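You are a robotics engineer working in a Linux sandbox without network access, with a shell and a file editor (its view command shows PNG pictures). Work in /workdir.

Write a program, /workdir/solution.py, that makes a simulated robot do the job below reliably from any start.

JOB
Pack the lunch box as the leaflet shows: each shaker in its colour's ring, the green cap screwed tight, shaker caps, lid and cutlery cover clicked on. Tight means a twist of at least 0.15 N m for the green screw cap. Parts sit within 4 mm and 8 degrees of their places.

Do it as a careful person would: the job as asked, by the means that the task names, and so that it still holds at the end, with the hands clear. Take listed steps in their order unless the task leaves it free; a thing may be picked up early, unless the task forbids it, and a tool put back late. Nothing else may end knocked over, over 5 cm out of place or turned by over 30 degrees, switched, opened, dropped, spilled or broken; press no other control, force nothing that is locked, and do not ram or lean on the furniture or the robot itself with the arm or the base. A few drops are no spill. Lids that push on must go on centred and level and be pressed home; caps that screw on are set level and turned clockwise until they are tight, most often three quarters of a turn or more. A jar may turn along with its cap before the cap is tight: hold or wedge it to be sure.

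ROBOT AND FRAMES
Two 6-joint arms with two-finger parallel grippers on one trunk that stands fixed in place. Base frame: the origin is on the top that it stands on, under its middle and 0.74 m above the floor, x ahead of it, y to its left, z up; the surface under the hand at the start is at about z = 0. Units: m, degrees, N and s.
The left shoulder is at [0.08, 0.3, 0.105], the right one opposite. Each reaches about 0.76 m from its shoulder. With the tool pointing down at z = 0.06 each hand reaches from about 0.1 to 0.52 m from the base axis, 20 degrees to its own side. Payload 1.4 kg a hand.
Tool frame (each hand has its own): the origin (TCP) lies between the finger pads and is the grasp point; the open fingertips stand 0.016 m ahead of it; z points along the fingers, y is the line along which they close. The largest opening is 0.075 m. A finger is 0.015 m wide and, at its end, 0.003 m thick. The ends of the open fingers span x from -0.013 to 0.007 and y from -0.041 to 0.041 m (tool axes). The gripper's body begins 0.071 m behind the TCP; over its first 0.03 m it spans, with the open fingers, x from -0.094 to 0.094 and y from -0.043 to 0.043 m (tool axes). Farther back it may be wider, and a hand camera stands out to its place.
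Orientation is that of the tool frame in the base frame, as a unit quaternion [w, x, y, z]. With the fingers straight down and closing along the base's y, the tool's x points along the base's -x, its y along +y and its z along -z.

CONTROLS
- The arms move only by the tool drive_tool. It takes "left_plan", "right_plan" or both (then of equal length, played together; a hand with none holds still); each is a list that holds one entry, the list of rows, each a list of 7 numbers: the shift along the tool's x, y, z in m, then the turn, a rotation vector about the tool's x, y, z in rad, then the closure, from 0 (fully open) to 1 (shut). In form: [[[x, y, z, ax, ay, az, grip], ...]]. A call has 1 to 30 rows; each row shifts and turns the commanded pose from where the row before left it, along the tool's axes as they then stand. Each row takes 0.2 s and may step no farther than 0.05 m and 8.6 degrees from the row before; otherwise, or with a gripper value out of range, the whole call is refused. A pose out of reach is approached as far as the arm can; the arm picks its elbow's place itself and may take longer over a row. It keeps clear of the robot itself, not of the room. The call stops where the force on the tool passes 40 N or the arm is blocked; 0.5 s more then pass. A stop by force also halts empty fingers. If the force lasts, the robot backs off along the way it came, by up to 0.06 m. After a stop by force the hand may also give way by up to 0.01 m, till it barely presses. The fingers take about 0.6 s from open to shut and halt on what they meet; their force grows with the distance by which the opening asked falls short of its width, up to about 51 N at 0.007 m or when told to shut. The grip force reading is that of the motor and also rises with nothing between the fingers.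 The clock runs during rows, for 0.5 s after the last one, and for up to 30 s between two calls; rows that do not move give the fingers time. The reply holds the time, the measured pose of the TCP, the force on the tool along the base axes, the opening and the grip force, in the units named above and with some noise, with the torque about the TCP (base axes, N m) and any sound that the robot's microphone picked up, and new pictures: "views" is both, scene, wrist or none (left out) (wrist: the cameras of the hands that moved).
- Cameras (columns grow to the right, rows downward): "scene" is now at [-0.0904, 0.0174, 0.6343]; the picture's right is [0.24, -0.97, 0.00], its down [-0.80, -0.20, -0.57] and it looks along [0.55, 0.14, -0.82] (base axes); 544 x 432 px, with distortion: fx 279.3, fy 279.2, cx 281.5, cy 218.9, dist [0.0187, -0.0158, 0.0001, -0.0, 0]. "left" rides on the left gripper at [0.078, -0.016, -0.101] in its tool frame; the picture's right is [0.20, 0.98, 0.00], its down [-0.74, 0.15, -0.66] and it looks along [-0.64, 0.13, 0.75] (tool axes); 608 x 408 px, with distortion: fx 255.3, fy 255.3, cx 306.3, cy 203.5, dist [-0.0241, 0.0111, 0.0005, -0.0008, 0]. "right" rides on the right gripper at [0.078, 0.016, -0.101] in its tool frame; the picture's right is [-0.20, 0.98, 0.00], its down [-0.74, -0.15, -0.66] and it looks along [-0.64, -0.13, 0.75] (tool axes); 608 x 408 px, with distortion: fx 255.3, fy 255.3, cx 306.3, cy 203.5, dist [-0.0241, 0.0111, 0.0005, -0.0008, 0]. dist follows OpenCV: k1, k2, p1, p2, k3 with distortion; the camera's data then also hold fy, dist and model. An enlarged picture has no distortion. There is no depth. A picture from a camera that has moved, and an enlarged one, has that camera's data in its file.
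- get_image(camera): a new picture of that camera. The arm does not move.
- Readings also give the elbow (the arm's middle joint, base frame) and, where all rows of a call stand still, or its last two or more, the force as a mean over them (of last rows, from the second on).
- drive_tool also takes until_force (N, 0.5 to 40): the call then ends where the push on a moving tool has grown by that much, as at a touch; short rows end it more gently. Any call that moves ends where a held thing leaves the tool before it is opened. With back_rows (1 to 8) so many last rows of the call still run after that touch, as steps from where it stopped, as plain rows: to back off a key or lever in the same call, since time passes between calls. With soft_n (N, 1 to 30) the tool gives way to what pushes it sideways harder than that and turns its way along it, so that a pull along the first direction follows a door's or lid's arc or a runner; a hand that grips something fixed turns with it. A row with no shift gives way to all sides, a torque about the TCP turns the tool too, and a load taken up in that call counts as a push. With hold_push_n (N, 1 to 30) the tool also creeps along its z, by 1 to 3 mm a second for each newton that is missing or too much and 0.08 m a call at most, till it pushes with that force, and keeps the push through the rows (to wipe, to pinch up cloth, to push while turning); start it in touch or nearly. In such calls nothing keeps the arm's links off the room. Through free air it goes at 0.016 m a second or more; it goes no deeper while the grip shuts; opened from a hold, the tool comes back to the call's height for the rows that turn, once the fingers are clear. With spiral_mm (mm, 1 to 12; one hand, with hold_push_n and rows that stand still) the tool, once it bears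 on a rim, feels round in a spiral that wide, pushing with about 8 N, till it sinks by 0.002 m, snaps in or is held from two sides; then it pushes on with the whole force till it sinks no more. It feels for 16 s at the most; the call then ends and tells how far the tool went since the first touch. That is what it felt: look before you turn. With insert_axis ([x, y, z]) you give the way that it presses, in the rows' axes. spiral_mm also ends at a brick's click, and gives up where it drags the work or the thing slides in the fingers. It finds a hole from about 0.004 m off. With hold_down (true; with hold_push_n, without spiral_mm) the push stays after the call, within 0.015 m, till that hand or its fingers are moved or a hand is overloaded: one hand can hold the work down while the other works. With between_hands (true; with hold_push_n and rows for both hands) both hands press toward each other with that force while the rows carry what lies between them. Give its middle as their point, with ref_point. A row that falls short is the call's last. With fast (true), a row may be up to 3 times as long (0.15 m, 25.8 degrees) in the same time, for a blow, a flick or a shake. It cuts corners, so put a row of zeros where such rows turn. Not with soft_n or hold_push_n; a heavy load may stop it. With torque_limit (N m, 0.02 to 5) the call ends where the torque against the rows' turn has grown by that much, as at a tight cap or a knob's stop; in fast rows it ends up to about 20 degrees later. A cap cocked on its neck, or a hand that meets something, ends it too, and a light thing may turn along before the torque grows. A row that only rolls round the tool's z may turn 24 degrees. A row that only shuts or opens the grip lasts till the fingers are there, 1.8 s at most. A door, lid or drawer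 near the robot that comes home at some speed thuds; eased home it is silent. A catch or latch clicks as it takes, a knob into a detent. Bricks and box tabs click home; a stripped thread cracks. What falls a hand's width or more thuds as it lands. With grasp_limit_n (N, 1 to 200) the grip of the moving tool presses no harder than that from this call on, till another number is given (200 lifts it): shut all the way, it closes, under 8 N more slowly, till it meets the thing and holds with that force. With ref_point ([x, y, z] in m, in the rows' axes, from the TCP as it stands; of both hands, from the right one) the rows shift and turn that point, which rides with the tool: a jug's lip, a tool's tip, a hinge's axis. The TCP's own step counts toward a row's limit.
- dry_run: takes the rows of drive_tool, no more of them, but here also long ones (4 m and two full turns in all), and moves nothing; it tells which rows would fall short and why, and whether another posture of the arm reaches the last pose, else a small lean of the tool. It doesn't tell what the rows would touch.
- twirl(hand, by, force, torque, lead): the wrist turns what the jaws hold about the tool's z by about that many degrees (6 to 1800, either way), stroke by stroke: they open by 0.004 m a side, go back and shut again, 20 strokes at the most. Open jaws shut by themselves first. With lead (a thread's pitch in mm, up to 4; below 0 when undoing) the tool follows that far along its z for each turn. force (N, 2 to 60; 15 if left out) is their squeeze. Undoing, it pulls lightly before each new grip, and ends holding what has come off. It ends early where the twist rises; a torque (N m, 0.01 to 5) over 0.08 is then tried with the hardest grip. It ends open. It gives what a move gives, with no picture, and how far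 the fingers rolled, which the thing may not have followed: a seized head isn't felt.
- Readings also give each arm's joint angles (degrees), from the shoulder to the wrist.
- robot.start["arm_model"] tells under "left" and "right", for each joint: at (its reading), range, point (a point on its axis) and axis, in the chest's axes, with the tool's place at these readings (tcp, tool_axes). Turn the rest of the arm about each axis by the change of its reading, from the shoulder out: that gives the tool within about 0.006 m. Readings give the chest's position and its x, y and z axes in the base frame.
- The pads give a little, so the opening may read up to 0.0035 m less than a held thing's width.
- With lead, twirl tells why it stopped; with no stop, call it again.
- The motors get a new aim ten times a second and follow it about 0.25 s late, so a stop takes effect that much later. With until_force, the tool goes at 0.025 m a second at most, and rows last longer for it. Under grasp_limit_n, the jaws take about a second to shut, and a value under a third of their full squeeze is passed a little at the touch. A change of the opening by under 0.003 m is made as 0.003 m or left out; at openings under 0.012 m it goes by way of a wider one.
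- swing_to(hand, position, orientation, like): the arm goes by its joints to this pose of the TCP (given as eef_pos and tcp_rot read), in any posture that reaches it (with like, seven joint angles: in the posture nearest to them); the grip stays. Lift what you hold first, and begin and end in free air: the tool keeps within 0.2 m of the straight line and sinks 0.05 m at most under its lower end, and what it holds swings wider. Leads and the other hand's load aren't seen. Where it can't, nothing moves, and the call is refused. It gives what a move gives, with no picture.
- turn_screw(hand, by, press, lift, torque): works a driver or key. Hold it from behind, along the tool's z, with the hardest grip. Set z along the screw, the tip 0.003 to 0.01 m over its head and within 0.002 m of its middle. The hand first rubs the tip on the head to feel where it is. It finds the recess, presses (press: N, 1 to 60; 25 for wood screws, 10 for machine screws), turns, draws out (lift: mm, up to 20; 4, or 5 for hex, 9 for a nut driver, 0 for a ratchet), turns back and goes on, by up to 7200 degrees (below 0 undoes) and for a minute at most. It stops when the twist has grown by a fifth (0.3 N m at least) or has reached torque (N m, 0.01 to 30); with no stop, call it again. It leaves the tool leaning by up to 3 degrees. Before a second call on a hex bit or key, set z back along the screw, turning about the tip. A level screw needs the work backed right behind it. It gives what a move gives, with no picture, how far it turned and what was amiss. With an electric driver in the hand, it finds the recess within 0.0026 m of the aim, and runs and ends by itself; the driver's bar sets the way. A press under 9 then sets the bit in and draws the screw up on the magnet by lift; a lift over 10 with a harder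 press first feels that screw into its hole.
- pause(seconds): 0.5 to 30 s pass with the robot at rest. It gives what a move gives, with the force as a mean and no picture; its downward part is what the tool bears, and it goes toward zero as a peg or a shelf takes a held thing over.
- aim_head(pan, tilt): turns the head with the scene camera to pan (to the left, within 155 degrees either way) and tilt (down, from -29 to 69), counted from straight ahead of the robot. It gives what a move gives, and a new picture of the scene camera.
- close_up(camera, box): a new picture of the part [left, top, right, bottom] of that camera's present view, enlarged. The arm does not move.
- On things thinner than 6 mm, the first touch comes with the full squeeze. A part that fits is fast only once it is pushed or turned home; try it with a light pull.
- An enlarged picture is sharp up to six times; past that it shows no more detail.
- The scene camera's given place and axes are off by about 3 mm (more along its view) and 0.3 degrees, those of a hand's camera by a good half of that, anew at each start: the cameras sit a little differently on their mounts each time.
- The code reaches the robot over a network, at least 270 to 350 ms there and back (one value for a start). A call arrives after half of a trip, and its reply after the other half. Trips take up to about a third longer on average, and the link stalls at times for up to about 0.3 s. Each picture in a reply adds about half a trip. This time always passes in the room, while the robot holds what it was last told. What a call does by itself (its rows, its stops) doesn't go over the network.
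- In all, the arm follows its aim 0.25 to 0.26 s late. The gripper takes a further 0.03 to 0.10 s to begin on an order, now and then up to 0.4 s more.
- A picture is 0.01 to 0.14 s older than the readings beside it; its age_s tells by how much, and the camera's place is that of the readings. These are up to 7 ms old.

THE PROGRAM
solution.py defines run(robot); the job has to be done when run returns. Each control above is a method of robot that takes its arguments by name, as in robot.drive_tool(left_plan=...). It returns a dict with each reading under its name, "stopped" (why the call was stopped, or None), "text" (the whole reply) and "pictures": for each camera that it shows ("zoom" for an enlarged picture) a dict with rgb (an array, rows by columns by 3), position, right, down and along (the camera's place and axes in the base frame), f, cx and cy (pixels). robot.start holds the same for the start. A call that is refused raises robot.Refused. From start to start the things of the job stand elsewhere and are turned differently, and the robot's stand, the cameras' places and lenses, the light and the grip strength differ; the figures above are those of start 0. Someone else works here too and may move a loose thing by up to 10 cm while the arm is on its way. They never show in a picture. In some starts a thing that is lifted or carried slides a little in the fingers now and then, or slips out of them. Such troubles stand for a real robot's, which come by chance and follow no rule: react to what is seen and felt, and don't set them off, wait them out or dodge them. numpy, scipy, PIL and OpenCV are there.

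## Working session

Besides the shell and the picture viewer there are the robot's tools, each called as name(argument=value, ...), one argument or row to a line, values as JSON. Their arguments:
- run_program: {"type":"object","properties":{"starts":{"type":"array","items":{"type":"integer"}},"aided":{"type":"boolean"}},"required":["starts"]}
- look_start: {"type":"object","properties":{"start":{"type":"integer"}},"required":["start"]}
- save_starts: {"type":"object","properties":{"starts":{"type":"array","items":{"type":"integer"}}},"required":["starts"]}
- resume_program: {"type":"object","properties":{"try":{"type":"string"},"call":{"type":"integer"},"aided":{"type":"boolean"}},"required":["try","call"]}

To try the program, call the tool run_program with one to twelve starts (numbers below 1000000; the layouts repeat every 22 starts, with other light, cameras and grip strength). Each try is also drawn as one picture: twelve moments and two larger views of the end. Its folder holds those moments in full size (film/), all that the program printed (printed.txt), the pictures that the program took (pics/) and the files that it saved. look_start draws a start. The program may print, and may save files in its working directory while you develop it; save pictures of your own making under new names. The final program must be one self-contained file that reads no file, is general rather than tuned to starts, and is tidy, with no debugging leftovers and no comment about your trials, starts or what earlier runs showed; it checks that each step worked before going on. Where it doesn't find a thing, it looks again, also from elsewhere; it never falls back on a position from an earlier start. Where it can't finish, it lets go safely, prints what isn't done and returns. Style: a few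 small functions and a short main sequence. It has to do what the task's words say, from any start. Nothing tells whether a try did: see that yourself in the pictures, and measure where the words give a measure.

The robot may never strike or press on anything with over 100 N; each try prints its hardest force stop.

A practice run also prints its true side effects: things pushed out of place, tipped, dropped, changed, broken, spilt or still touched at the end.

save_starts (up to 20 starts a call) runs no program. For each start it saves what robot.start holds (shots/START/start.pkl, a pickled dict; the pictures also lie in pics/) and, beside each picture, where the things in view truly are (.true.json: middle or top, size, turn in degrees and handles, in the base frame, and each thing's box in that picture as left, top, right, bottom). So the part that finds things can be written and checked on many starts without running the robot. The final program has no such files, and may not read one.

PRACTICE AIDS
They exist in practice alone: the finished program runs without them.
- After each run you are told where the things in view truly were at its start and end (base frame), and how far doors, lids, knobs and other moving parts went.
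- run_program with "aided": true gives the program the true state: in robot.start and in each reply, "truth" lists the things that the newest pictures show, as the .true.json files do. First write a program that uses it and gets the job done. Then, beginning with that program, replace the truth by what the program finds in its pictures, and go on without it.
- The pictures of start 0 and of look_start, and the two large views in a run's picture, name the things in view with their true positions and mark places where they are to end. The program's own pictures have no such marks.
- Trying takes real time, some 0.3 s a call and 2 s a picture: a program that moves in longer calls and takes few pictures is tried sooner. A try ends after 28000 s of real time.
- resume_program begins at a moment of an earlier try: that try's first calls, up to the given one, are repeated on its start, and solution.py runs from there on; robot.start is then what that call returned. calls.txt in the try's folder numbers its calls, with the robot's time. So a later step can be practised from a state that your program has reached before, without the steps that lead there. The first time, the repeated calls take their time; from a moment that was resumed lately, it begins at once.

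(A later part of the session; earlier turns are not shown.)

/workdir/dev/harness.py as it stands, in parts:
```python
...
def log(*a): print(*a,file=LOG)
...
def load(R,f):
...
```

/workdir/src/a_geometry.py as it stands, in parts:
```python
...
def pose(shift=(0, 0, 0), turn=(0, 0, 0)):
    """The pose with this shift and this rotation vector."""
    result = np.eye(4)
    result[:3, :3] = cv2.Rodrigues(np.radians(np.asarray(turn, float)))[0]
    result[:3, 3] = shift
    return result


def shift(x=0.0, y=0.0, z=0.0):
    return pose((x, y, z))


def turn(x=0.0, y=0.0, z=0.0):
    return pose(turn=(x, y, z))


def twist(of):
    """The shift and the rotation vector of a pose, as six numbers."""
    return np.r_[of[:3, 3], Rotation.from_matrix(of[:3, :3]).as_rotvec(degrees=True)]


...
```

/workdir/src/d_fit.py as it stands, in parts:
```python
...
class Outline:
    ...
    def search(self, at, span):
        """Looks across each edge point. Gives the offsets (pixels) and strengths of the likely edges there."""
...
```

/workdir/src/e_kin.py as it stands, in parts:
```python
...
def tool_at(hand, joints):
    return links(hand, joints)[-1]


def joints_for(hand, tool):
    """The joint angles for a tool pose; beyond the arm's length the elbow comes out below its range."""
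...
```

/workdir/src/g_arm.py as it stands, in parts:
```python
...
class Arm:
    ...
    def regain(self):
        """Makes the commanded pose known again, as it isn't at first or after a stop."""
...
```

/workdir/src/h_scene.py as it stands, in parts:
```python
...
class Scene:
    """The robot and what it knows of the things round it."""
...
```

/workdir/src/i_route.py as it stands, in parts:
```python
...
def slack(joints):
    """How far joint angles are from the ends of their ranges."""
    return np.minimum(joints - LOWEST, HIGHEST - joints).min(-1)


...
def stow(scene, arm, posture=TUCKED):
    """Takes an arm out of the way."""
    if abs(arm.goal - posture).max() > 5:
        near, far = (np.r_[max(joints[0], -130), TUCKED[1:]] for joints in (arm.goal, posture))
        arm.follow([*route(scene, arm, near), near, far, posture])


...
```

```bash
cd /workdir; ls runs/014_start9 runs/014_start9/fits; python3 - <<'E'
import pickle,numpy as np
L=pickle.load(open('runs/014_start9/log.pkl','rb'))
for n,name,k,r in L:
    if 96<=n<=108 or 122<=n<=132:
        print(n,name,len(k.get('left_plan',[[]])[0]),r.get('left_eef_pos'),r.get('left_contact_force'),r.get('left_moment'),r.get('left_opening'),r.get('left_grasp_force'))
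        for t in r.get('truth') or []:
            if 'divider' in t['name'] or t['name']=='lunch box': print('     ',{a:b for a,b in t.items() if a!='box'})
print(L[102][3]['text'])
E
```

```text
runs/014_start9:
calls.txt
ck_calibrated.pkl
ck_long_divider.pkl
ck_short_divider.pkl
ck_survey.pkl
film
film.png
fits
log.pkl
log.txt
pics
printed.txt
solution.py

runs/014_start9/fits:
086_1_long_divider.jpg
094_2_long_divider.jpg
094_3_box.jpg
108_4_box.jpg
108_5_long_divider.jpg
110_6_short_divider.jpg
118_7_short_divider.jpg
118_8_box.jpg
132_0_short_divider.jpg
132_9_box.jpg
134_1_frittata_1.jpg
96 drive_tool 6 [0.3022, 0.272, 0.0892] [0.8, 0.8, 1.1] [0.0, 0.03, -0.04] 0.0024 25.4
      {'name': 'lunch box', 'centre': [0.302, 0.268, 0.021], 'size': [0.226, 0.146, 0.042], 'yaw': -90.0, 'tilt': 0, 'foot_top_z': [0.0, 0.042]}
      {'name': 'long divider', 'centre': [0.301, 0.266, 0.068], 'size': [0.219, 0.003, 0.036], 'yaw': -90.0, 'tilt': 1, 'foot_top_z': [0.05, 0.087]}
      {'name': 'short divider', 'centre': [0.415, 0.256, 0.024], 'size': [0.139, 0.003, 0.036], 'yaw': -94.0, 'tilt': 0, 'foot_top_z': [0.006, 0.042]}
97 drive_tool 6 [0.302, 0.2712, 0.089] [-0.5, 0.7, 0.3] [-0.01, 0.01, -0.01] 0.0024 25.7
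      {'name': 'lunch box', 'centre': [0.302, 0.268, 0.021], 'size': [0.226, 0.146, 0.042], 'yaw': -90.0, 'tilt': 0, 'foot_top_z': [0.0, 0.042]}
      {'name': 'long divider', 'centre': [0.301, 0.265, 0.068], 'size': [0.219, 0.003, 0.036], 'yaw': -90.0, 'tilt': 1, 'foot_top_z': [0.05, 0.086]}
      {'name': 'short divider', 'centre': [0.415, 0.256, 0.024], 'size': [0.139, 0.003, 0.036], 'yaw': -94.0, 'tilt': 0, 'foot_top_z': [0.006, 0.042]}
98 drive_tool 6 [0.3043, 0.2708, 0.089] [0.8, 1.0, 1.1] [-0.03, 0.08, -0.03] 0.0024 25.7
      {'name': 'lunch box', 'centre': [0.302, 0.268, 0.021], 'size': [0.226, 0.146, 0.042], 'yaw': -90.0, 'tilt': 0, 'foot_top_z': [0.0, 0.042]}
      {'name': 'long divider', 'centre': [0.303, 0.265, 0.068], 'size': [0.219, 0.003, 0.036], 'yaw': -90.0, 'tilt': 1, 'foot_top_z': [0.05, 0.087]}
      {'name': 'short divider', 'centre': [0.415, 0.256, 0.024], 'size': [0.139, 0.003, 0.036], 'yaw': -94.0, 'tilt': 0, 'foot_top_z': [0.006, 0.042]}
99 drive_tool 6 [0.3019, 0.271, 0.0897] [0.3, 1.0, 0.9] [-0.04, 0.03, -0.03] 0.0024 25.3
      {'name': 'lunch box', 'centre': [0.302, 0.268, 0.021], 'size': [0.226, 0.146, 0.042], 'yaw': -90.0, 'tilt': 0, 'foot_top_z': [0.0, 0.042]}
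      {'name': 'long divider', 'centre': [0.301, 0.265, 0.069], 'size': [0.219, 0.003, 0.036], 'yaw': -90.0, 'tilt': 1, 'foot_top_z': [0.05, 0.088]}
      {'name': 'short divider', 'centre': [0.415, 0.256, 0.024], 'size': [0.139, 0.003, 0.036], 'yaw': -94.0, 'tilt': 0, 'foot_top_z': [0.006, 0.042]}
100 drive_tool 6 [0.3038, 0.2702, 0.0891] [1.1, 0.4, 0.9] [-0.02, 0.08, -0.02] 0.0024 25.1
      {'name': 'lunch box', 'centre': [0.302, 0.268, 0.021], 'size': [0.226, 0.146, 0.042], 'yaw': -90.0, 'tilt': 0, 'foot_top_z': [0.0, 0.042]}
      {'name': 'long divider', 'centre': [0.303, 0.265, 0.068], 'size': [0.219, 0.003, 0.036], 'yaw': -90.0, 'tilt': 1, 'foot_top_z': [0.05, 0.086]}
      {'name': 'short divider', 'centre': [0.415, 0.256, 0.024], 'size': [0.139, 0.003, 0.036], 'yaw': -94.0, 'tilt': 0, 'foot_top_z': [0.006, 0.042]}
101 drive_tool 4 [0.3028, 0.2709, 0.0808] [0.3, 0.8, 1.7] [-0.09, 0.06, -0.04] 0.0024 25.8
      {'name': 'lunch box', 'centre': [0.302, 0.268, 0.021], 'size': [0.226, 0.146, 0.042], 'yaw': -90.0, 'tilt': 0, 'foot_top_z': [0.0, 0.042]}
      {'name': 'long divider', 'centre': [0.302, 0.265, 0.06], 'size': [0.219, 0.003, 0.036], 'yaw': -90.0, 'tilt': 1, 'foot_top_z': [0.042, 0.078]}
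      {'name': 'short divider', 'centre': [0.415, 0.256, 0.024], 'size': [0.139, 0.003, 0.036], 'yaw': -94.0, 'tilt': 0, 'foot_top_z': [0.006, 0.042]}
102 drive_tool 4 [0.3035, 0.2707, 0.0747] [-0.7, 1.2, 3.3] [-0.33, 0.04, -0.04] 0.0026 26.0
      {'name': 'lunch box', 'centre': [0.302, 0.268, 0.021], 'size': [0.226, 0.146, 0.042], 'yaw': -90.0, 'tilt': 0, 'foot_top_z': [0.0, 0.042]}
      {'name': 'long divider', 'centre': [0.302, 0.264, 0.054], 'size': [0.219, 0.003, 0.036], 'yaw': -90.0, 'tilt': 3, 'foot_top_z': [0.03, 0.078]}
      {'name': 'short divider', 'centre': [0.415, 0.256, 0.024], 'size': [0.139, 0.003, 0.036], 'yaw': -94.0, 'tilt': 0, 'foot_top_z': [0.006, 0.042]}
103 drive_tool 7 [0.3036, 0.2707, 0.0614] [0.1, 0.0, 10.3] [-0.33, 0.06, -0.06] 0.0026 25.9
      {'name': 'lunch box', 'centre': [0.302, 0.268, 0.021], 'size': [0.226, 0.146, 0.042], 'yaw': -90.0, 'tilt': 0, 'foot_top_z': [0.0, 0.042]}
      {'name': 'long divider', 'centre': [0.302, 0.263, 0.041], 'size': [0.219, 0.003, 0.036], 'yaw': -90.0, 'tilt': 10, 'foot_top_z': [0.004, 0.079]}
      {'name': 'short divider', 'centre': [0.415, 0.256, 0.024], 'size': [0.139, 0.003, 0.036], 'yaw': -94.0, 'tilt': 0, 'foot_top_z': [0.006, 0.042]}
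104 drive_tool 3 [0.3036, 0.2708, 0.061] [-0.8, -0.9, 19.1] [-0.39, 0.07, -0.05] 0.0026 25.9
      {'name': 'lunch box', 'centre': [0.302, 0.268, 0.021], 'size': [0.226, 0.146, 0.042], 'yaw': -90.0, 'tilt': 0, 'foot_top_z': [0.0, 0.042]}
      {'name': 'long divider', 'centre': [0.302, 0.263, 0.041], 'size': [0.219, 0.003, 0.036], 'yaw': -90.0, 'tilt': 10, 'foot_top_z': [0.004, 0.079]}
      {'name': 'short divider', 'centre': [0.415, 0.256, 0.024], 'size': [0.139, 0.003, 0.036], 'yaw': -94.0, 'tilt': 0, 'foot_top_z': [0.006, 0.042]}
105 drive_tool 2 [0.3037, 0.271, 0.0609] [-2.1, -1.6, 22.5] [-0.44, 0.13, -0.04] 0.0026 26.0
      {'name': 'lunch box', 'centre': [0.302, 0.268, 0.021], 'size': [0.226, 0.146, 0.042], 'yaw': -90.0, 'tilt': 0, 'foot_top_z': [0.0, 0.042]}
      {'name': 'long divider', 'centre': [0.303, 0.263, 0.041], 'size': [0.219, 0.003, 0.036], 'yaw': -90.0, 'tilt': 10, 'foot_top_z': [0.004, 0.079]}
      {'name': 'short divider', 'centre': [0.415, 0.256, 0.024], 'size': [0.139, 0.003, 0.036], 'yaw': -94.0, 'tilt': 0, 'foot_top_z': [0.006, 0.042]}
106 drive_tool 2 [0.3002, 0.272, 0.0362] [0.5, -0.5, -0.4] [0.0, 0.04, -0.03] 0.009 0.1
      {'name': 'lunch box', 'centre': [0.302, 0.268, 0.021], 'size': [0.226, 0.146, 0.042], 'yaw': -90.0, 'tilt': 0, 'foot_top_z': [0.0, 0.042]}
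      {'name': 'long divider', 'centre': [0.296, 0.264, 0.041], 'size': [0.219, 0.003, 0.036], 'yaw': -93.0, 'tilt': 10, 'foot_top_z': [0.004, 0.079]}
      {'name': 'short divider', 'centre': [0.415, 0.256, 0.024], 'size': [0.139, 0.003, 0.036], 'yaw': -94.0, 'tilt': 0, 'foot_top_z': [0.006, 0.042]}
107 drive_tool 7 [0.3025, 0.2717, 0.0884] [0.4, -0.4, -1.0] [-0.01, -0.01, -0.01] 0.009 0.2
      {'name': 'lunch box', 'centre': [0.302, 0.268, 0.021], 'size': [0.226, 0.146, 0.042], 'yaw': -90.0, 'tilt': 0, 'foot_top_z': [0.0, 0.042]}
      {'name': 'long divider', 'centre': [0.301, 0.263, 0.041], 'size': [0.219, 0.003, 0.036], 'yaw': -91.0, 'tilt': 10, 'foot_top_z': [0.004, 0.079]}
      {'name': 'short divider', 'centre': [0.415, 0.256, 0.024], 'size': [0.139, 0.003, 0.036], 'yaw': -94.0, 'tilt': 0, 'foot_top_z': [0.006, 0.042]}
108 get_image 0 None None None None None
      {'name': 'lunch box', 'centre': [0.302, 0.268, 0.021], 'size': [0.226, 0.146, 0.042], 'yaw': -90.0, 'tilt': 0, 'foot_top_z': [0.0, 0.042]}
      {'name': 'long divider', 'centre': [0.301, 0.263, 0.041], 'size': [0.219, 0.003, 0.036], 'yaw': -91.0, 'tilt': 10, 'foot_top_z': [0.004, 0.079]}
      {'name': 'short divider', 'centre': [0.415, 0.256, 0.024], 'size': [0.139, 0.003, 0.036], 'yaw': -94.0, 'tilt': 0, 'foot_top_z': [0.006, 0.042]}
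122 drive_tool 6 [0.3259, 0.2681, 0.1073] [-0.5, 0.2, 1.7] [0.0, 0.04, -0.04] 0.0022 25.4
      {'name': 'lunch box', 'centre': [0.302, 0.268, 0.021], 'size': [0.226, 0.146, 0.042], 'yaw': -90.0, 'tilt': 0, 'foot_top_z': [0.0, 0.042]}
      {'name': 'long divider', 'centre': [0.301, 0.263, 0.041], 'size': [0.219, 0.003, 0.036], 'yaw': -91.0, 'tilt': 10, 'foot_top_z': [0.004, 0.079]}
      {'name': 'short divider', 'centre': [0.3, 0.267, 0.087], 'size': [0.139, 0.003, 0.036], 'yaw': 0.0, 'tilt': 1, 'foot_top_z': [0.068, 0.105]}
123 drive_tool 6 [0.3263, 0.2683, 0.1079] [-0.3, 1.3, 0.5] [0.0, 0.02, -0.05] 0.0022 24.8
      {'name': 'lunch box', 'centre': [0.302, 0.268, 0.021], 'size': [0.226, 0.146, 0.042], 'yaw': -90.0, 'tilt': 0, 'foot_top_z': [0.0, 0.042]}
      {'name': 'long divider', 'centre': [0.301, 0.263, 0.041], 'size': [0.219, 0.003, 0.036], 'yaw': -91.0, 'tilt': 10, 'foot_top_z': [0.004, 0.079]}
      {'name': 'short divider', 'centre': [0.301, 0.268, 0.087], 'size': [0.139, 0.003, 0.036], 'yaw': 0.0, 'tilt': 0, 'foot_top_z': [0.069, 0.106]}
124 drive_tool 6 [0.3278, 0.2682, 0.1079] [0.2, 0.7, 0.8] [0.0, 0.02, -0.03] 0.0022 24.9
      {'name': 'lunch box', 'centre': [0.302, 0.268, 0.021], 'size': [0.226, 0.146, 0.042], 'yaw': -90.0, 'tilt': 0, 'foot_top_z': [0.0, 0.042]}
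      {'name': 'long divider', 'centre': [0.301, 0.263, 0.041], 'size': [0.219, 0.003, 0.036], 'yaw': -91.0, 'tilt': 10, 'foot_top_z': [0.004, 0.079]}
      {'name': 'short divider', 'centre': [0.302, 0.267, 0.087], 'size': [0.139, 0.003, 0.036], 'yaw': 0.0, 'tilt': 0, 'foot_top_z': [0.069, 0.106]}
125 drive_tool 4 [0.3284, 0.2679, 0.0995] [0.3, 1.0, 1.9] [-0.02, 0.03, -0.03] 0.0022 25.0
      {'name': 'lunch box', 'centre': [0.302, 0.268, 0.021], 'size': [0.226, 0.146, 0.042], 'yaw': -90.0, 'tilt': 0, 'foot_top_z': [0.0, 0.042]}
      {'name': 'long divider', 'centre': [0.301, 0.263, 0.041], 'size': [0.219, 0.003, 0.036], 'yaw': -91.0, 'tilt': 10, 'foot_top_z': [0.004, 0.079]}
      {'name': 'short divider', 'centre': [0.303, 0.267, 0.079], 'size': [0.139, 0.003, 0.036], 'yaw': 0.0, 'tilt': 0, 'foot_top_z': [0.06, 0.097]}
126 drive_tool 4 [0.328, 0.2679, 0.0906] [1.2, 0.4, 0.5] [-0.02, 0.05, 0.0] 0.0022 25.1
      {'name': 'lunch box', 'centre': [0.302, 0.268, 0.021], 'size': [0.226, 0.146, 0.042], 'yaw': -90.0, 'tilt': 0, 'foot_top_z': [0.0, 0.042]}
      {'name': 'long divider', 'centre': [0.302, 0.263, 0.041], 'size': [0.219, 0.003, 0.036], 'yaw': -90.0, 'tilt': 10, 'foot_top_z': [0.004, 0.079]}
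      {'name': 'short divider', 'centre': [0.302, 0.267, 0.07], 'size': [0.139, 0.003, 0.036], 'yaw': 0.0, 'tilt': 0, 'foot_top_z': [0.051, 0.088]}
127 drive_tool 13 [0.3277, 0.268, 0.0677] [2.5, 1.1, 14.1] [-0.11, 0.2, -0.06] 0.0022 25.6
      {'name': 'lunch box', 'centre': [0.302, 0.268, 0.021], 'size': [0.226, 0.146, 0.042], 'yaw': -90.0, 'tilt': 0, 'foot_top_z': [0.0, 0.042]}
      {'name': 'long divider', 'centre': [0.302, 0.266, 0.041], 'size': [0.219, 0.003, 0.036], 'yaw': -90.0, 'tilt': 10, 'foot_top_z': [0.003, 0.078]}
      {'name': 'short divider', 'centre': [0.302, 0.268, 0.048], 'size': [0.139, 0.003, 0.036], 'yaw': 0.0, 'tilt': 1, 'foot_top_z': [0.029, 0.068]}
128 drive_tool 4 [0.3289, 0.2683, 0.0646] [4.0, 1.2, 19.6] [-0.25, 0.25, 0.01] 0.0024 25.6
      {'name': 'lunch box', 'centre': [0.302, 0.268, 0.021], 'size': [0.226, 0.146, 0.042], 'yaw': -90.0, 'tilt': 0, 'foot_top_z': [0.0, 0.042]}
      {'name': 'long divider', 'centre': [0.302, 0.266, 0.041], 'size': [0.219, 0.003, 0.036], 'yaw': -90.0, 'tilt': 10, 'foot_top_z': [0.003, 0.078]}
      {'name': 'short divider', 'centre': [0.302, 0.268, 0.048], 'size': [0.139, 0.003, 0.036], 'yaw': 0.0, 'tilt': 4, 'foot_top_z': [0.025, 0.07]}
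129 drive_tool 2 [0.3291, 0.2686, 0.0634] [3.3, 2.2, 20.7] [-0.33, 0.34, -0.02] 0.0026 26.4
      {'name': 'lunch box', 'centre': [0.302, 0.268, 0.021], 'size': [0.226, 0.146, 0.042], 'yaw': -90.0, 'tilt': 0, 'foot_top_z': [0.0, 0.042]}
      {'name': 'long divider', 'centre': [0.302, 0.266, 0.04], 'size': [0.219, 0.003, 0.036], 'yaw': -90.0, 'tilt': 11, 'foot_top_z': [0.003, 0.078]}
      {'name': 'short divider', 'centre': [0.302, 0.268, 0.047], 'size': [0.139, 0.003, 0.036], 'yaw': 0.0, 'tilt': 5, 'foot_top_z': [0.024, 0.071]}
130 drive_tool 2 [0.3251, 0.2691, 0.0367] [0.9, 0.4, 0.4] [-0.04, 0.0, 0.01] 0.0074 0.0
      {'name': 'lunch box', 'centre': [0.302, 0.268, 0.021], 'size': [0.226, 0.146, 0.042], 'yaw': -90.0, 'tilt': 0, 'foot_top_z': [0.0, 0.042]}
      {'name': 'long divider', 'centre': [0.302, 0.268, 0.04], 'size': [0.219, 0.003, 0.036], 'yaw': -90.0, 'tilt': 10, 'foot_top_z': [0.004, 0.077]}
      {'name': 'short divider', 'centre': [0.302, 0.269, 0.042], 'size': [0.139, 0.003, 0.036], 'yaw': 0.0, 'tilt': 5, 'foot_top_z': [0.02, 0.064]}
131 drive_tool 9 [0.3288, 0.2688, 0.1037] [0.0, 0.9, -1.8] [0.01, 0.02, 0.01] 0.0074 0.2
      {'name': 'lunch box', 'centre': [0.302, 0.268, 0.021], 'size': [0.226, 0.146, 0.042], 'yaw': -90.0, 'tilt': 0, 'foot_top_z': [0.0, 0.042]}
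      {'name': 'long divider', 'centre': [0.302, 0.268, 0.04], 'size': [0.219, 0.003, 0.036], 'yaw': -90.0, 'tilt': 10, 'foot_top_z': [0.004, 0.077]}
      {'name': 'short divider', 'centre': [0.302, 0.269, 0.042], 'size': [0.139, 0.003, 0.036], 'yaw': 0.0, 'tilt': 5, 'foot_top_z': [0.02, 0.064]}
132 get_image 0 None None None None None
      {'name': 'lunch box', 'centre': [0.302, 0.268, 0.021], 'size': [0.226, 0.146, 0.042], 'yaw': -90.0, 'tilt': 0, 'foot_top_z': [0.0, 0.042]}
      {'name': 'long divider', 'centre': [0.302, 0.268, 0.04], 'size': [0.219, 0.003, 0.036], 'yaw': -90.0, 'tilt': 10, 'foot_top_z': [0.004, 0.077]}
      {'name': 'short divider', 'centre': [0.302, 0.269, 0.042], 'size': [0.139, 0.003, 0.036], 'yaw': 0.0, 'tilt': 5, 'foot_top_z': [0.02, 0.064]}
time: 294.9
left_eef_pos: [0.3036, 0.2707, 0.0614]
left_tcp_rot: [-0.011, 0.711, 0.704, 0.0]
left_contact_force: [0.1, 0.0, 10.3]
left_moment: [-0.33, 0.06, -0.06]
left_opening: 0.0026
left_grasp_force: 25.9
left_joint angles: [17.2, -1.0, 0.0, 120.4, 61.7, 90.6, -73.4]
left_elbow: [0.0749, 0.295, 0.369]
right_eef_pos: [0.131, -0.5605, 0.3291]
right_tcp_rot: [0.302, 0.558, 0.739, -0.226]
right_contact_force: [0.7, -0.2, 1.6]
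right_moment: [0.01, -0.02, 0.04]
right_opening: 0.075
right_grasp_force: 0.0
right_joint angles: [-75.2, -15.4, 0.0, 76.1, 75.1, 89.1, -0.7]
right_elbow: [0.0471, -0.251, 0.3601]
left joints allow a turn about the tool's z of: [40.0, -210.0]
chest position: [-0.0, -0.0001, 0.105]
chest axes: [[1.0, 0.0, 0.0001], [0.0, 1.0, 0.0001], [-0.0001, -0.0001, 1.0]]
head pan, tilt: [-70.1, 58.0]
```

```bash
cd /workdir; ls runs/014_start9/pics | tail -12; python3 dev/mont.py 2 1.3 $(ls runs/014_start9/pics/*left.png | tail -7 | head -6)
```

```text
117_left.json
117_left.png
133_left.json
133_left.png
135_left.json
135_left.png
144_left.json
144_left.png
160_left.json
160_left.png
162_left.json
162_left.png
```

View /workdir/tmp/a.png

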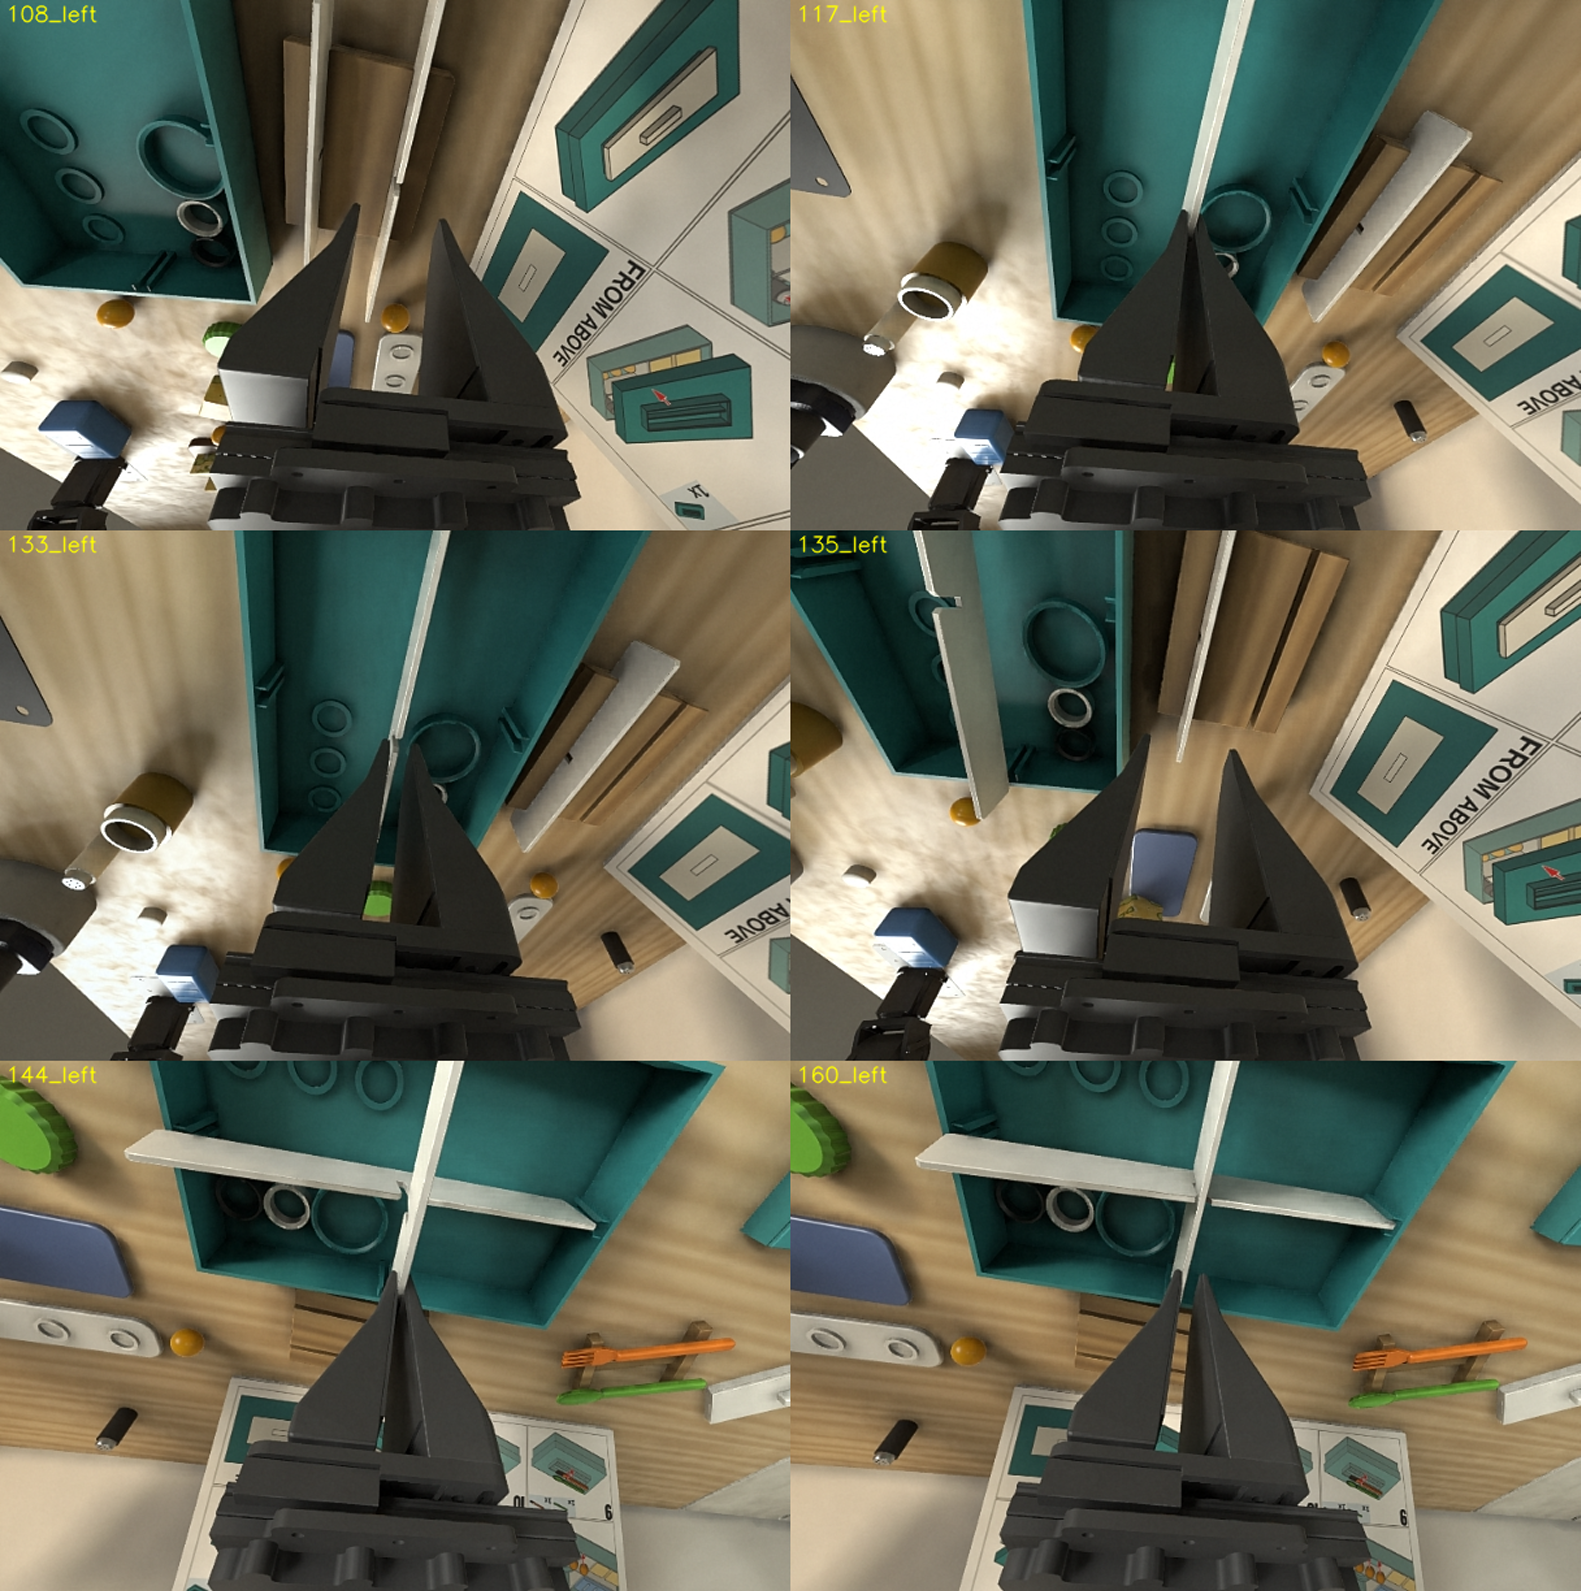

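```bash
cd /workdir; python3 dev/mont.py 4 1.2 runs/014_start9/fits/086* runs/014_start9/fits/094* runs/014_start9/fits/110*
```

```text
(no output)
```

View /workdir/tmp/a.png

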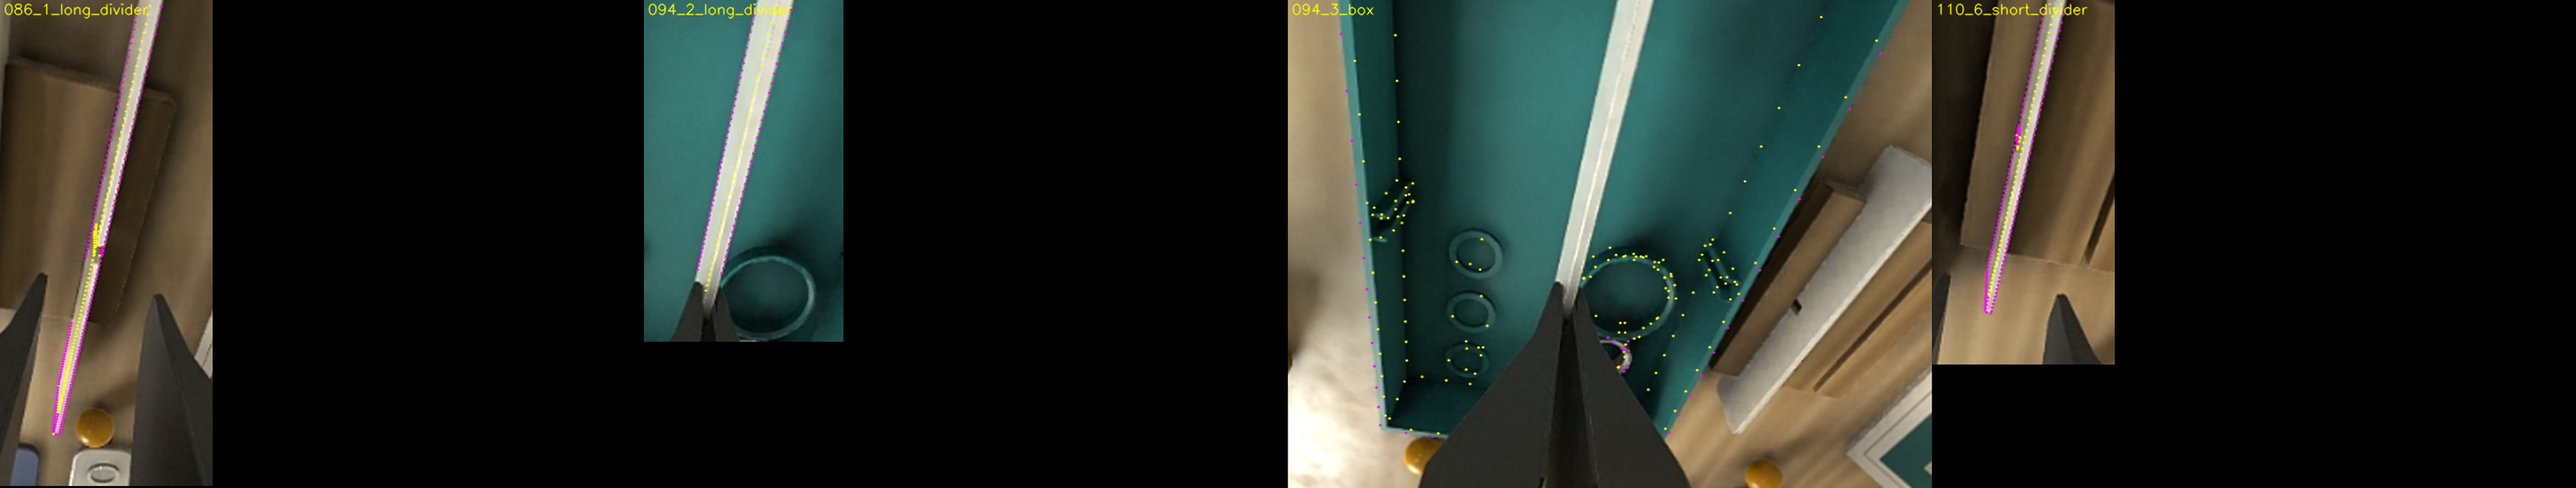

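```bash
cd /workdir; cat > solution.py <<'E'
import sys; sys.path.insert(0,'/workdir/dev')
from harness import *
import re
@main
def run(R):
    scene=Scene(R); L,Rt=scene.arms
    stow(scene,Rt); L.regain()
    start=tool_at('left',L.aim); rng=np.random.default_rng(int(os.getcwd().split('start')[-1]) if 'start' in os.getcwd() else 0); out=[]
    def rows(path,hand,t0):
        T=[t0]+[tool_at(hand,j) for j in path]; S=[twist(inv(a)@b) for a,b in zip(T,T[1:])]
        return [[*s[:3]/1000,*np.radians(s[3:]),0.5] for s in S]
    n=0
    while n<150:
        az=rng.uniform(-110,110); z=rng.uniform(15,110); tilt=rng.uniform(-25,35); sway=rng.uniform(-25,25); roll=rng.uniform(-115,115)
        f=lambda r: pose((60,300,0),(0,0,az))@shift(r,0,z)@turn(y=-tilt)@turn(x=sway)@turn(z=roll)@DOWN
        J=[joints_for('left',f(r)) for r in np.arange(330,0,-10)]
        ok=np.cumprod([slack(j)>0 for j in J]).astype(bool); J=[j for j,o in zip(J,ok) if o]
        if len(J)<12: continue
        J=J[-22:]
        path=list(np.linspace(L.aim,J[0],9)[1:-1])+J
        r=R.dry_run(left_plan=[rows(path,'left',start)]); n+=1
        out.append((path,r['text']))
        if n<6: log(len(path),r['text'][:700])
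    pickle.dump(out,open('dry.pkl','wb'))
E
python3 - <<'E'
import sys; sys.path.insert(0,'/workdir/dev')
from lib import *
for s,ns in ((5,(77,78,80,82)),(1,(141,))):
    L=pickle.load(open('runs/014_start%d/log.pkl'%s,'rb'))
    for n,name,k,r in L:
        if n in ns: print(s,n,r.get('left_joint angles'),r.get('right_joint angles'),r.get('left_eef_pos'),r.get('right_eef_pos'),r.get('stopped'),[a for a in r if a not in('text',)][-6:])
E
```

```text
5 77 None None None None None ['stopped', 'taken', 'truth']
5 78 [-75.4, -16.0, 0.0, 73.9, 75.9, 89.7, 0.4] [80.9, 44.7, 0.0, 42.7, 60.7, 105.1, -23.4] [0.1281, 0.5572, 0.3418] [0.2044, 0.2189, 0.1474] None ['right hand out of reach, approached as far as the arm can', "right joints allow a turn about the tool's z of", 'chest position', 'chest axes', 'head pan, tilt', 'truth']
5 80 [-75.4, -16.0, 0.0, 73.9, 75.9, 89.7, 0.4] [81.0, 44.6, 0.0, 43.0, 60.4, 105.4, -24.2] [0.1282, 0.5572, 0.3418] [0.2049, 0.2189, 0.1475] None ['right hand out of reach, approached as far as the arm can', "right joints allow a turn about the tool's z of", 'chest position', 'chest axes', 'head pan, tilt', 'truth']
5 82 [5.9, 21.5, 0.0, 72.9, 75.7, 91.6, -63.5] [68.4, 46.1, 0.0, 29.1, 59.0, 125.0, -11.9] [0.4496, 0.3041, 0.1526] [0.358, 0.1722, 0.2352] None ['right_elbow', "left joints allow a turn about the tool's z of", 'chest position', 'chest axes', 'head pan, tilt', 'truth']
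1 141 [-14.7, -28.5, 0.0, 139.3, 45.4, 85.5, -6.5] [-75.5, -15.6, 0.0, 75.0, 75.6, 89.5, -0.5] [0.2571, 0.3434, 0.0689] [0.128, -0.5593, 0.3345] None ['right_elbow', "left joints allow a turn about the tool's z of", 'chest position', 'chest axes', 'head pan, tilt', 'truth']
```

run_program(
  starts=[1,5],
  aided=true,
)

```text
start 1: the program ran to its end; ended at 64 s after 153 calls; force stops 0; side effects: none; picture: runs/015_start1/film.png
truly, at the start (base frame, m): lunch box middle [0.306, 0.266, 0.021], turned -87.0 degrees; long divider middle [0.487, 0.261, 0.024], turned -100.0 degrees; short divider middle [0.443, 0.268, 0.024], turned -100.0 degrees; ice pack middle [0.302, -0.003, 0.018], turned -110.0 degrees; frittata square middle [0.251, 0.101, 0.015], turned 41.0 degrees; frittata square middle [0.355, -0.144, 0.015], turned -114.0 degrees; orange tomato middle [0.418, 0.142, 0.012], turned -32.0 degrees; orange tomato middle [0.484, 0.101, 0.018], turned -19.0 degrees; orange tomato middle [0.375, -0.027, 0.018], turned -167.0 degrees; dressing pot middle [0.086, 0.125, 0.022], turned 34.0 degrees; salt shaker middle [0.285, -0.127, 0.022], turned 106.0 degrees; pepper shaker middle [0.183, 0.112, 0.022], turned -82.0 degrees; travel fork middle [0.411, 0.468, 0.016], turned -91.0 degrees; travel spoon middle [0.464, 0.467, 0.016], turned -91.0 degrees; green screw cap middle [0.135, -0.139, 0.008], turned 99.0 degrees; white shaker cap middle [0.539, -0.104, 0.006], turned -162.0 degrees
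truly, at the end (base frame, m): lunch box middle [0.306, 0.266, 0.021], turned -87.0 degrees; long divider middle [0.487, 0.261, 0.024], turned -100.0 degrees; short divider middle [0.443, 0.268, 0.024], turned -100.0 degrees; ice pack middle [0.302, -0.003, 0.018], turned -110.0 degrees; frittata square middle [0.251, 0.101, 0.015], turned 41.0 degrees; frittata square middle [0.355, -0.144, 0.015], turned -114.0 degrees; orange tomato middle [0.418, 0.142, 0.012], turned -32.0 degrees; orange tomato middle [0.484, 0.101, 0.018], turned -19.0 degrees; orange tomato middle [0.375, -0.027, 0.018], turned -167.0 degrees; dressing pot middle [0.086, 0.125, 0.022], turned 34.0 degrees; salt shaker middle [0.285, -0.127, 0.022], turned 106.0 degrees; pepper shaker middle [0.183, 0.112, 0.022], turned -82.0 degrees; travel fork middle [0.411, 0.468, 0.016], turned -91.0 degrees; travel spoon middle [0.464, 0.467, 0.016], turned -91.0 degrees; green screw cap middle [0.135, -0.139, 0.008], turned 99.0 degrees; white shaker cap middle [0.539, -0.104, 0.006], turned -162.0 degrees
calls 153 t 7.2 cpu 3

start 5: the program ran to its end; ended at 58 s after 153 calls; force stops 0; side effects: none; picture: runs/015_start5/film.png
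truly, at the start (base frame, m): lunch box middle [0.243, 0.207, 0.021], turned 177.0 degrees; long divider middle [0.453, 0.167, 0.024], turned -108.0 degrees; short divider middle [0.411, 0.181, 0.024], turned -108.0 degrees; ice pack middle [0.181, -0.206, 0.018], turned 17.0 degrees; frittata square middle [0.39, -0.093, 0.021], turned -72.0 degrees; frittata square middle [0.28, 0.02, 0.015], turned -88.0 degrees; orange tomato middle [0.331, -0.074, 0.012], turned 92.0 degrees; orange tomato middle [0.322, -0.122, 0.012], turned -72.0 degrees; orange tomato middle [0.105, -0.084, 0.012], turned 172.0 degrees; dressing pot middle [0.35, -0.192, 0.022], turned 160.0 degrees; salt shaker middle [0.226, 0.005, 0.022], turned 175.0 degrees; pepper shaker middle [0.245, -0.049, 0.022], turned -59.0 degrees; travel fork middle [0.352, 0.407, 0.016], turned -122.0 degrees; travel spoon middle [0.396, 0.379, 0.016], turned -122.0 degrees; green screw cap middle [0.356, 0.049, 0.008], turned 171.0 degrees; white shaker cap middle [0.434, -0.218, 0.006], turned 10.0 degrees
truly, at the end (base frame, m): lunch box middle [0.243, 0.207, 0.021], turned 177.0 degrees; long divider middle [0.453, 0.167, 0.024], turned -108.0 degrees; short divider middle [0.411, 0.181, 0.024], turned -108.0 degrees; ice pack middle [0.181, -0.206, 0.018], turned 17.0 degrees; frittata square middle [0.39, -0.093, 0.021], turned -72.0 degrees; frittata square middle [0.28, 0.02, 0.015], turned -88.0 degrees; orange tomato middle [0.331, -0.074, 0.012], turned 92.0 degrees; orange tomato middle [0.322, -0.122, 0.012], turned -72.0 degrees; orange tomato middle [0.105, -0.084, 0.012], turned 172.0 degrees; dressing pot middle [0.35, -0.192, 0.022], turned 160.0 degrees; salt shaker middle [0.226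, 0.005, 0.022], turned 175.0 degrees; pepper shaker middle [0.245, -0.049, 0.022], turned -59.0 degrees; travel fork middle [0.352, 0.407, 0.016], turned -122.0 degrees; travel spoon middle [0.396, 0.379, 0.016], turned -122.0 degrees; green screw cap middle [0.356, 0.049, 0.008], turned 171.0 degrees; white shaker cap middle [0.434, -0.218, 0.006], turned 10.0 degrees
calls 153 t 7.0 cpu 3
```

```bash
cd /workdir; head -30 runs/015_start1/log.txt | cut -c1-600; cmp runs/015_start1/dry.pkl runs/015_start5/dry.pkl
```

```text
#4 left hand would fall short: row 25, 26, 27, 28, 29 (row 25: the arm would meet the robot's body; short by 0.004 m and 0.0 degrees; no clear posture reaches the last pose from here)
29 left hand would fall short: row 25, 26, 27, 28, 29 (row 25: the arm would meet the robot's body; short by 0.004 m and 0.0 degrees; no clear posture reaches the last pose from here)
#5 left hand would fall short: row 20, 21, 22, 23, 24, 25, 26, 27, 28, 29 (row 20: the arm would meet the robot's body; short by 0.009 m and 0.0 degrees; no clear posture reaches the last pose from here)
29 left hand would fall short: row 20, 21, 22, 23, 24, 25, 26, 27, 28, 29 (row 20: the arm would meet the robot's body; short by 0.009 m and 0.0 degrees; no clear posture reaches the last pose from here)
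#6 left hand would fall short: row 19, 20, 21, 22, 23, 24, 25, 26, 27, 28, 29 (row 19: the arm would meet the robot's body; short by 0.01 m and 0.0 degrees; no clear posture reaches the last pose from he
29 left hand would fall short: row 19, 20, 21, 22, 23, 24, 25, 26, 27, 28, 29 (row 19: the arm would meet the robot's body; short by 0.01 m and 0.0 degrees; no clear posture reaches the last pose from here)
23 every row is in reach
#8 left hand would fall short: row 19, 20, 21, 22, 23, 24, 25, 26, 27, 28, 29 (row 19: the arm would meet the robot's body; short by 0.012 m and 0.0 degrees; no clear posture reaches the last pose from h
29 left hand would fall short: row 19, 20, 21, 22, 23, 24, 25, 26, 27, 28, 29 (row 19: the arm would meet the robot's body; short by 0.012 m and 0.0 degrees; no clear posture reaches the last pose from here)
#9 left hand would fall short: row 21, 22, 23, 24, 25, 26, 27, 28, 29 (row 21: the arm would meet the robot's body; short by 0.006 m and 0.0 degrees; no clear posture reaches the last pose from here)
#10 left hand would fall short: row 13, 14, 15, 16, 17, 18, 19, 20, 21, 22, 23, 24, 25, 26, 27, 28, 29 (row 13: the arm would meet the robot's body; short by 0.005 m and 0.0 degrees; no clear posture reac
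#11 left hand would fall short: row 23, 24, 25, 26, 27, 28, 29 (row 23: the arm would meet the robot's body; short by 0.004 m and 0.0 degrees; no clear posture reaches the last pose from here)
#12 left hand would fall short: row 17, 18, 19, 20, 21, 22, 23, 24, 25, 26, 27, 28, 29 (row 17: the arm would meet the robot's body; short by 0.01 m and 0.0 degrees; no clear posture reaches the last pose
#13 left hand would fall short: row 23, 24, 25, 26, 27, 28, 29 (row 23: the arm would meet the robot's body; short by 0.008 m and 0.0 degrees; no clear posture reaches the last pose from here)
#14 left hand would fall short: row 8, 9, 10, 11, 12, 13, 14, 15, 16, 17, 18, 19, 20, 21, 22, 23, 24, 25, 26, 27, 28, 29 (row 8: the arm would meet the robot's body; short by 0.035 m and 7.0 degrees; anot
#15 left hand would fall short: row 18, 19, 20, 21, 22, 23, 24, 25, 26, 27, 28, 29 (row 18: the arm would meet the robot's body; short by 0.005 m and 0.0 degrees; no clear posture reaches the last pose fr
#16 left hand would fall short: row 21, 22, 23, 24, 25, 26, 27, 28, 29 (row 21: the arm would meet the robot's body; short by 0.006 m and 0.0 degrees; no clear posture reaches the last pose from here)
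#17 left hand would fall short: row 18, 19, 20, 21, 22, 23, 24, 25, 26, 27, 28, 29 (row 18: the arm would meet the robot's body; short by 0.008 m and 0.0 degrees; no clear posture reaches the last pose fr
#18 left hand would fall short: row 6, 7, 8, 9, 10, 11, 12, 13, 14, 15, 16, 17, 18, 19, 24, 25, 26, 27, 28, 29 (row 6: the arm would meet the robot's body; short by 0.009 m and 1.0 degrees; no clear postu
#19 left hand would fall short: row 16, 17, 18, 19, 20, 21, 22, 23, 24, 25, 26, 27, 28, 29 (row 16: the arm would meet the robot's body; short by 0.004 m and 0.0 degrees; no clear posture reaches the last
#20 left hand would fall short: row 20, 21, 22, 23, 24, 25, 26, 27, 28, 29 (row 20: the arm would meet the robot's body; short by 0.009 m and 0.0 degrees; no clear posture reaches the last pose from here)
#21 left hand would fall short: row 19, 20, 21, 22, 23, 24, 25, 26, 27, 28, 29 (row 19: the arm would meet the robot's body; short by 0.006 m and 0.0 degrees; no clear posture reaches the last pose from h
#22 left hand would fall short: row 21, 22, 23, 24, 25, 26, 27, 28, 29 (row 21: the arm would meet the robot's body; short by 0.008 m and 0.0 degrees; no clear posture reaches the last pose from here)
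#23 left hand would fall short: row 20, 21, 22, 23, 24, 25, 26, 27, 28, 29 (row 20: the arm would meet the robot's body; short by 0.008 m and 0.0 degrees; no clear posture reaches the last pose from here)
#24 left hand would fall short: row 21, 22, 23, 24, 25, 26, 27, 28, 29 (row 21: the arm would meet the robot's body; short by 0.006 m and 0.0 degrees; no clear posture reaches the last pose from here)
#25 left hand would fall short: row 8, 9, 10, 11, 12, 13, 14, 15, 16, 17, 18, 19, 20, 21, 22, 23, 24, 25, 26, 27, 28, 29 (row 8: the arm would meet the robot's body; short by 0.008 m and 2.0 degrees; no c
#26 left hand would fall short: row 17, 18, 19, 20, 21, 22, 23, 24, 25, 26, 27, 28, 29 (row 17: the arm would meet the robot's body; short by 0.005 m and 0.0 degrees; no clear posture reaches the last pos
#27 left hand would fall short: row 21, 22, 23, 24, 25, 26, 27, 28, 29 (row 21: the arm would meet the robot's body; short by 0.009 m and 0.0 degrees; no clear posture reaches the last pose from here)
#28 left hand would fall short: row 22, 23, 24, 25, 26, 27, 28, 29 (row 22: the arm would meet the robot's body; short by 0.01 m and 0.0 degrees; no clear posture reaches the last pose from here)
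#29 left hand would fall short: row 17, 18, 19, 20, 21, 22, 23, 24, 25, 26, 27, 28, 29 (row 17: the arm would meet the robot's body; short by 0.013 m and 0.0 degrees; no clear posture reaches the last pos
runs/015_start1/dry.pkl runs/015_start5/dry.pkl differ: byte 4, line 1
```

```bash
cd /workdir; cat > tmp/self.py <<'E'
import sys; sys.path.insert(0,'/workdir/dev')
from lib import *
import re
B=[];F=[];why={}
for s in (1,5):
    for path,t in pickle.load(open('runs/015_start%d/dry.pkl'%s,'rb')):
        m=re.search(r'\(row (\d+): ([^;]*); short by ([\d.]+)',t)
        if not m: F.append(path[-1]); continue
        k=int(m[1])-1; why[m[2]]=why.get(m[2],0)+1
        if k<9 or 'body' not in m[2]: continue
        sh=min(float(m[3])*100,1.5); B.append(path[k]+(path[k-1]-path[k])*sh)
print(why,len(B),len(F))
T=np.array([tool_at('left',j) for j in B]); TF=np.array([tool_at('left',j) for j in F])
r=np.hypot(T[:,0,3]-60,T[:,1,3]-300); print('tcp radius pct',np.percentile(r,[0,10,50,90,100]))
def gap(p,T):
    h=p[0]; S=p[1:].reshape(-1,4); P=S[:,:3]@T[:,:3,:3].transpose(0,2,1)+T[:,None,:3,3]
    d=np.sqrt((P[...,0]-60)**2+(P[...,1]-300)**2+np.maximum(P[...,2]-h,0)**2)-S[:,3]
    return d.min(1)
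for init in ([(0,0,0,80),(-90,0,-72,80),(89,-16,-116,80)],[(0,0,0,80),(-90,0,-72,80),(89,-16,-116,80),(-44,0,-160,100)],[(0,0,0,80),(-90,0,-72,80),(89,-16,-116,80),(-44,0,-160,100),(-44,40,-80,80),(-44,-40,-80,80)]):
    p0=np.r_[140,np.ravel(init)]
    f=least_squares(lambda p:np.r_[gap(p,T),np.minimum(gap(p,TF),0),(p-p0)/30],p0,loss='soft_l1',f_scale=3)
    g=gap(f.x,T); print(f.x[0].round(),f.x[1:].reshape(-1,4).round().tolist(),np.percentile(g,[0,5,25,50,75,95,100]).round())
for i in np.argsort(-g)[:10]: print(g[i].round(),B[i].round(),T[i,:3,3].round())
E
python3 tmp/self.py
```

```text
{"the arm would meet the robot's body": 296} 263 4
tcp radius pct [ 60.   103.19 134.98 174.98 314.01]
89.0 [[-29.0, -1.0, -59.0, 138.0], [-35.0, -21.0, -64.0, 122.0], [93.0, -19.0, -91.0, 80.0]] [-26. -14.  -5.  -0.   6.  26. 175.]
92.0 [[-30.0, -1.0, -60.0, 138.0], [-90.0, 0.0, -72.0, 80.0], [94.0, -19.0, -91.0, 78.0], [17.0, 10.0, -234.0, 159.0]] [-28. -14.  -5.  -0.   5.  26. 176.]
93.0 [[-2.0, 19.0, 68.0, 83.0], [-90.0, -0.0, -72.0, 80.0], [94.0, -19.0, -92.0, 78.0], [-103.0, 119.0, -124.0, 55.0], [-10.0, 49.0, -56.0, 91.0], [-20.0, -28.0, -56.0, 112.0]] [-18. -10.  -4.  -0.   5.  25. 179.]
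179.0 [  88.    8.   99.   76.   74. -117.] [ 62. -14. 104.]
148.0 [ 89.  -6. 116.  59.  70. -92.] [ 50.   8. 103.]
37.0 [-77.  -7. 138.  58.  92. -49.] [ 56. 454.  20.]
34.0 [ 56. -37. 155.  42.  85. -98.] [192. 155.  25.]
30.0 [-77. -10. 140.  59.  98. -84.] [ 30. 465.  23.]
30.0 [-60.  -4. 139.  59. 108. -56.] [ 54. 462.  28.]
30.0 [-62.  -6. 133.  67.  88. -68.] [100. 444.  37.]
27.0 [-75.  -8. 134.  68. 102. -58.] [ 27. 450.  53.]
26.0 [-97. -11. 133.  72.  68. -61.] [ 69. 433.  55.]
26.0 [ 67. -13. 137.  63.  97.  69.] [ 99. 152.  34.]
```

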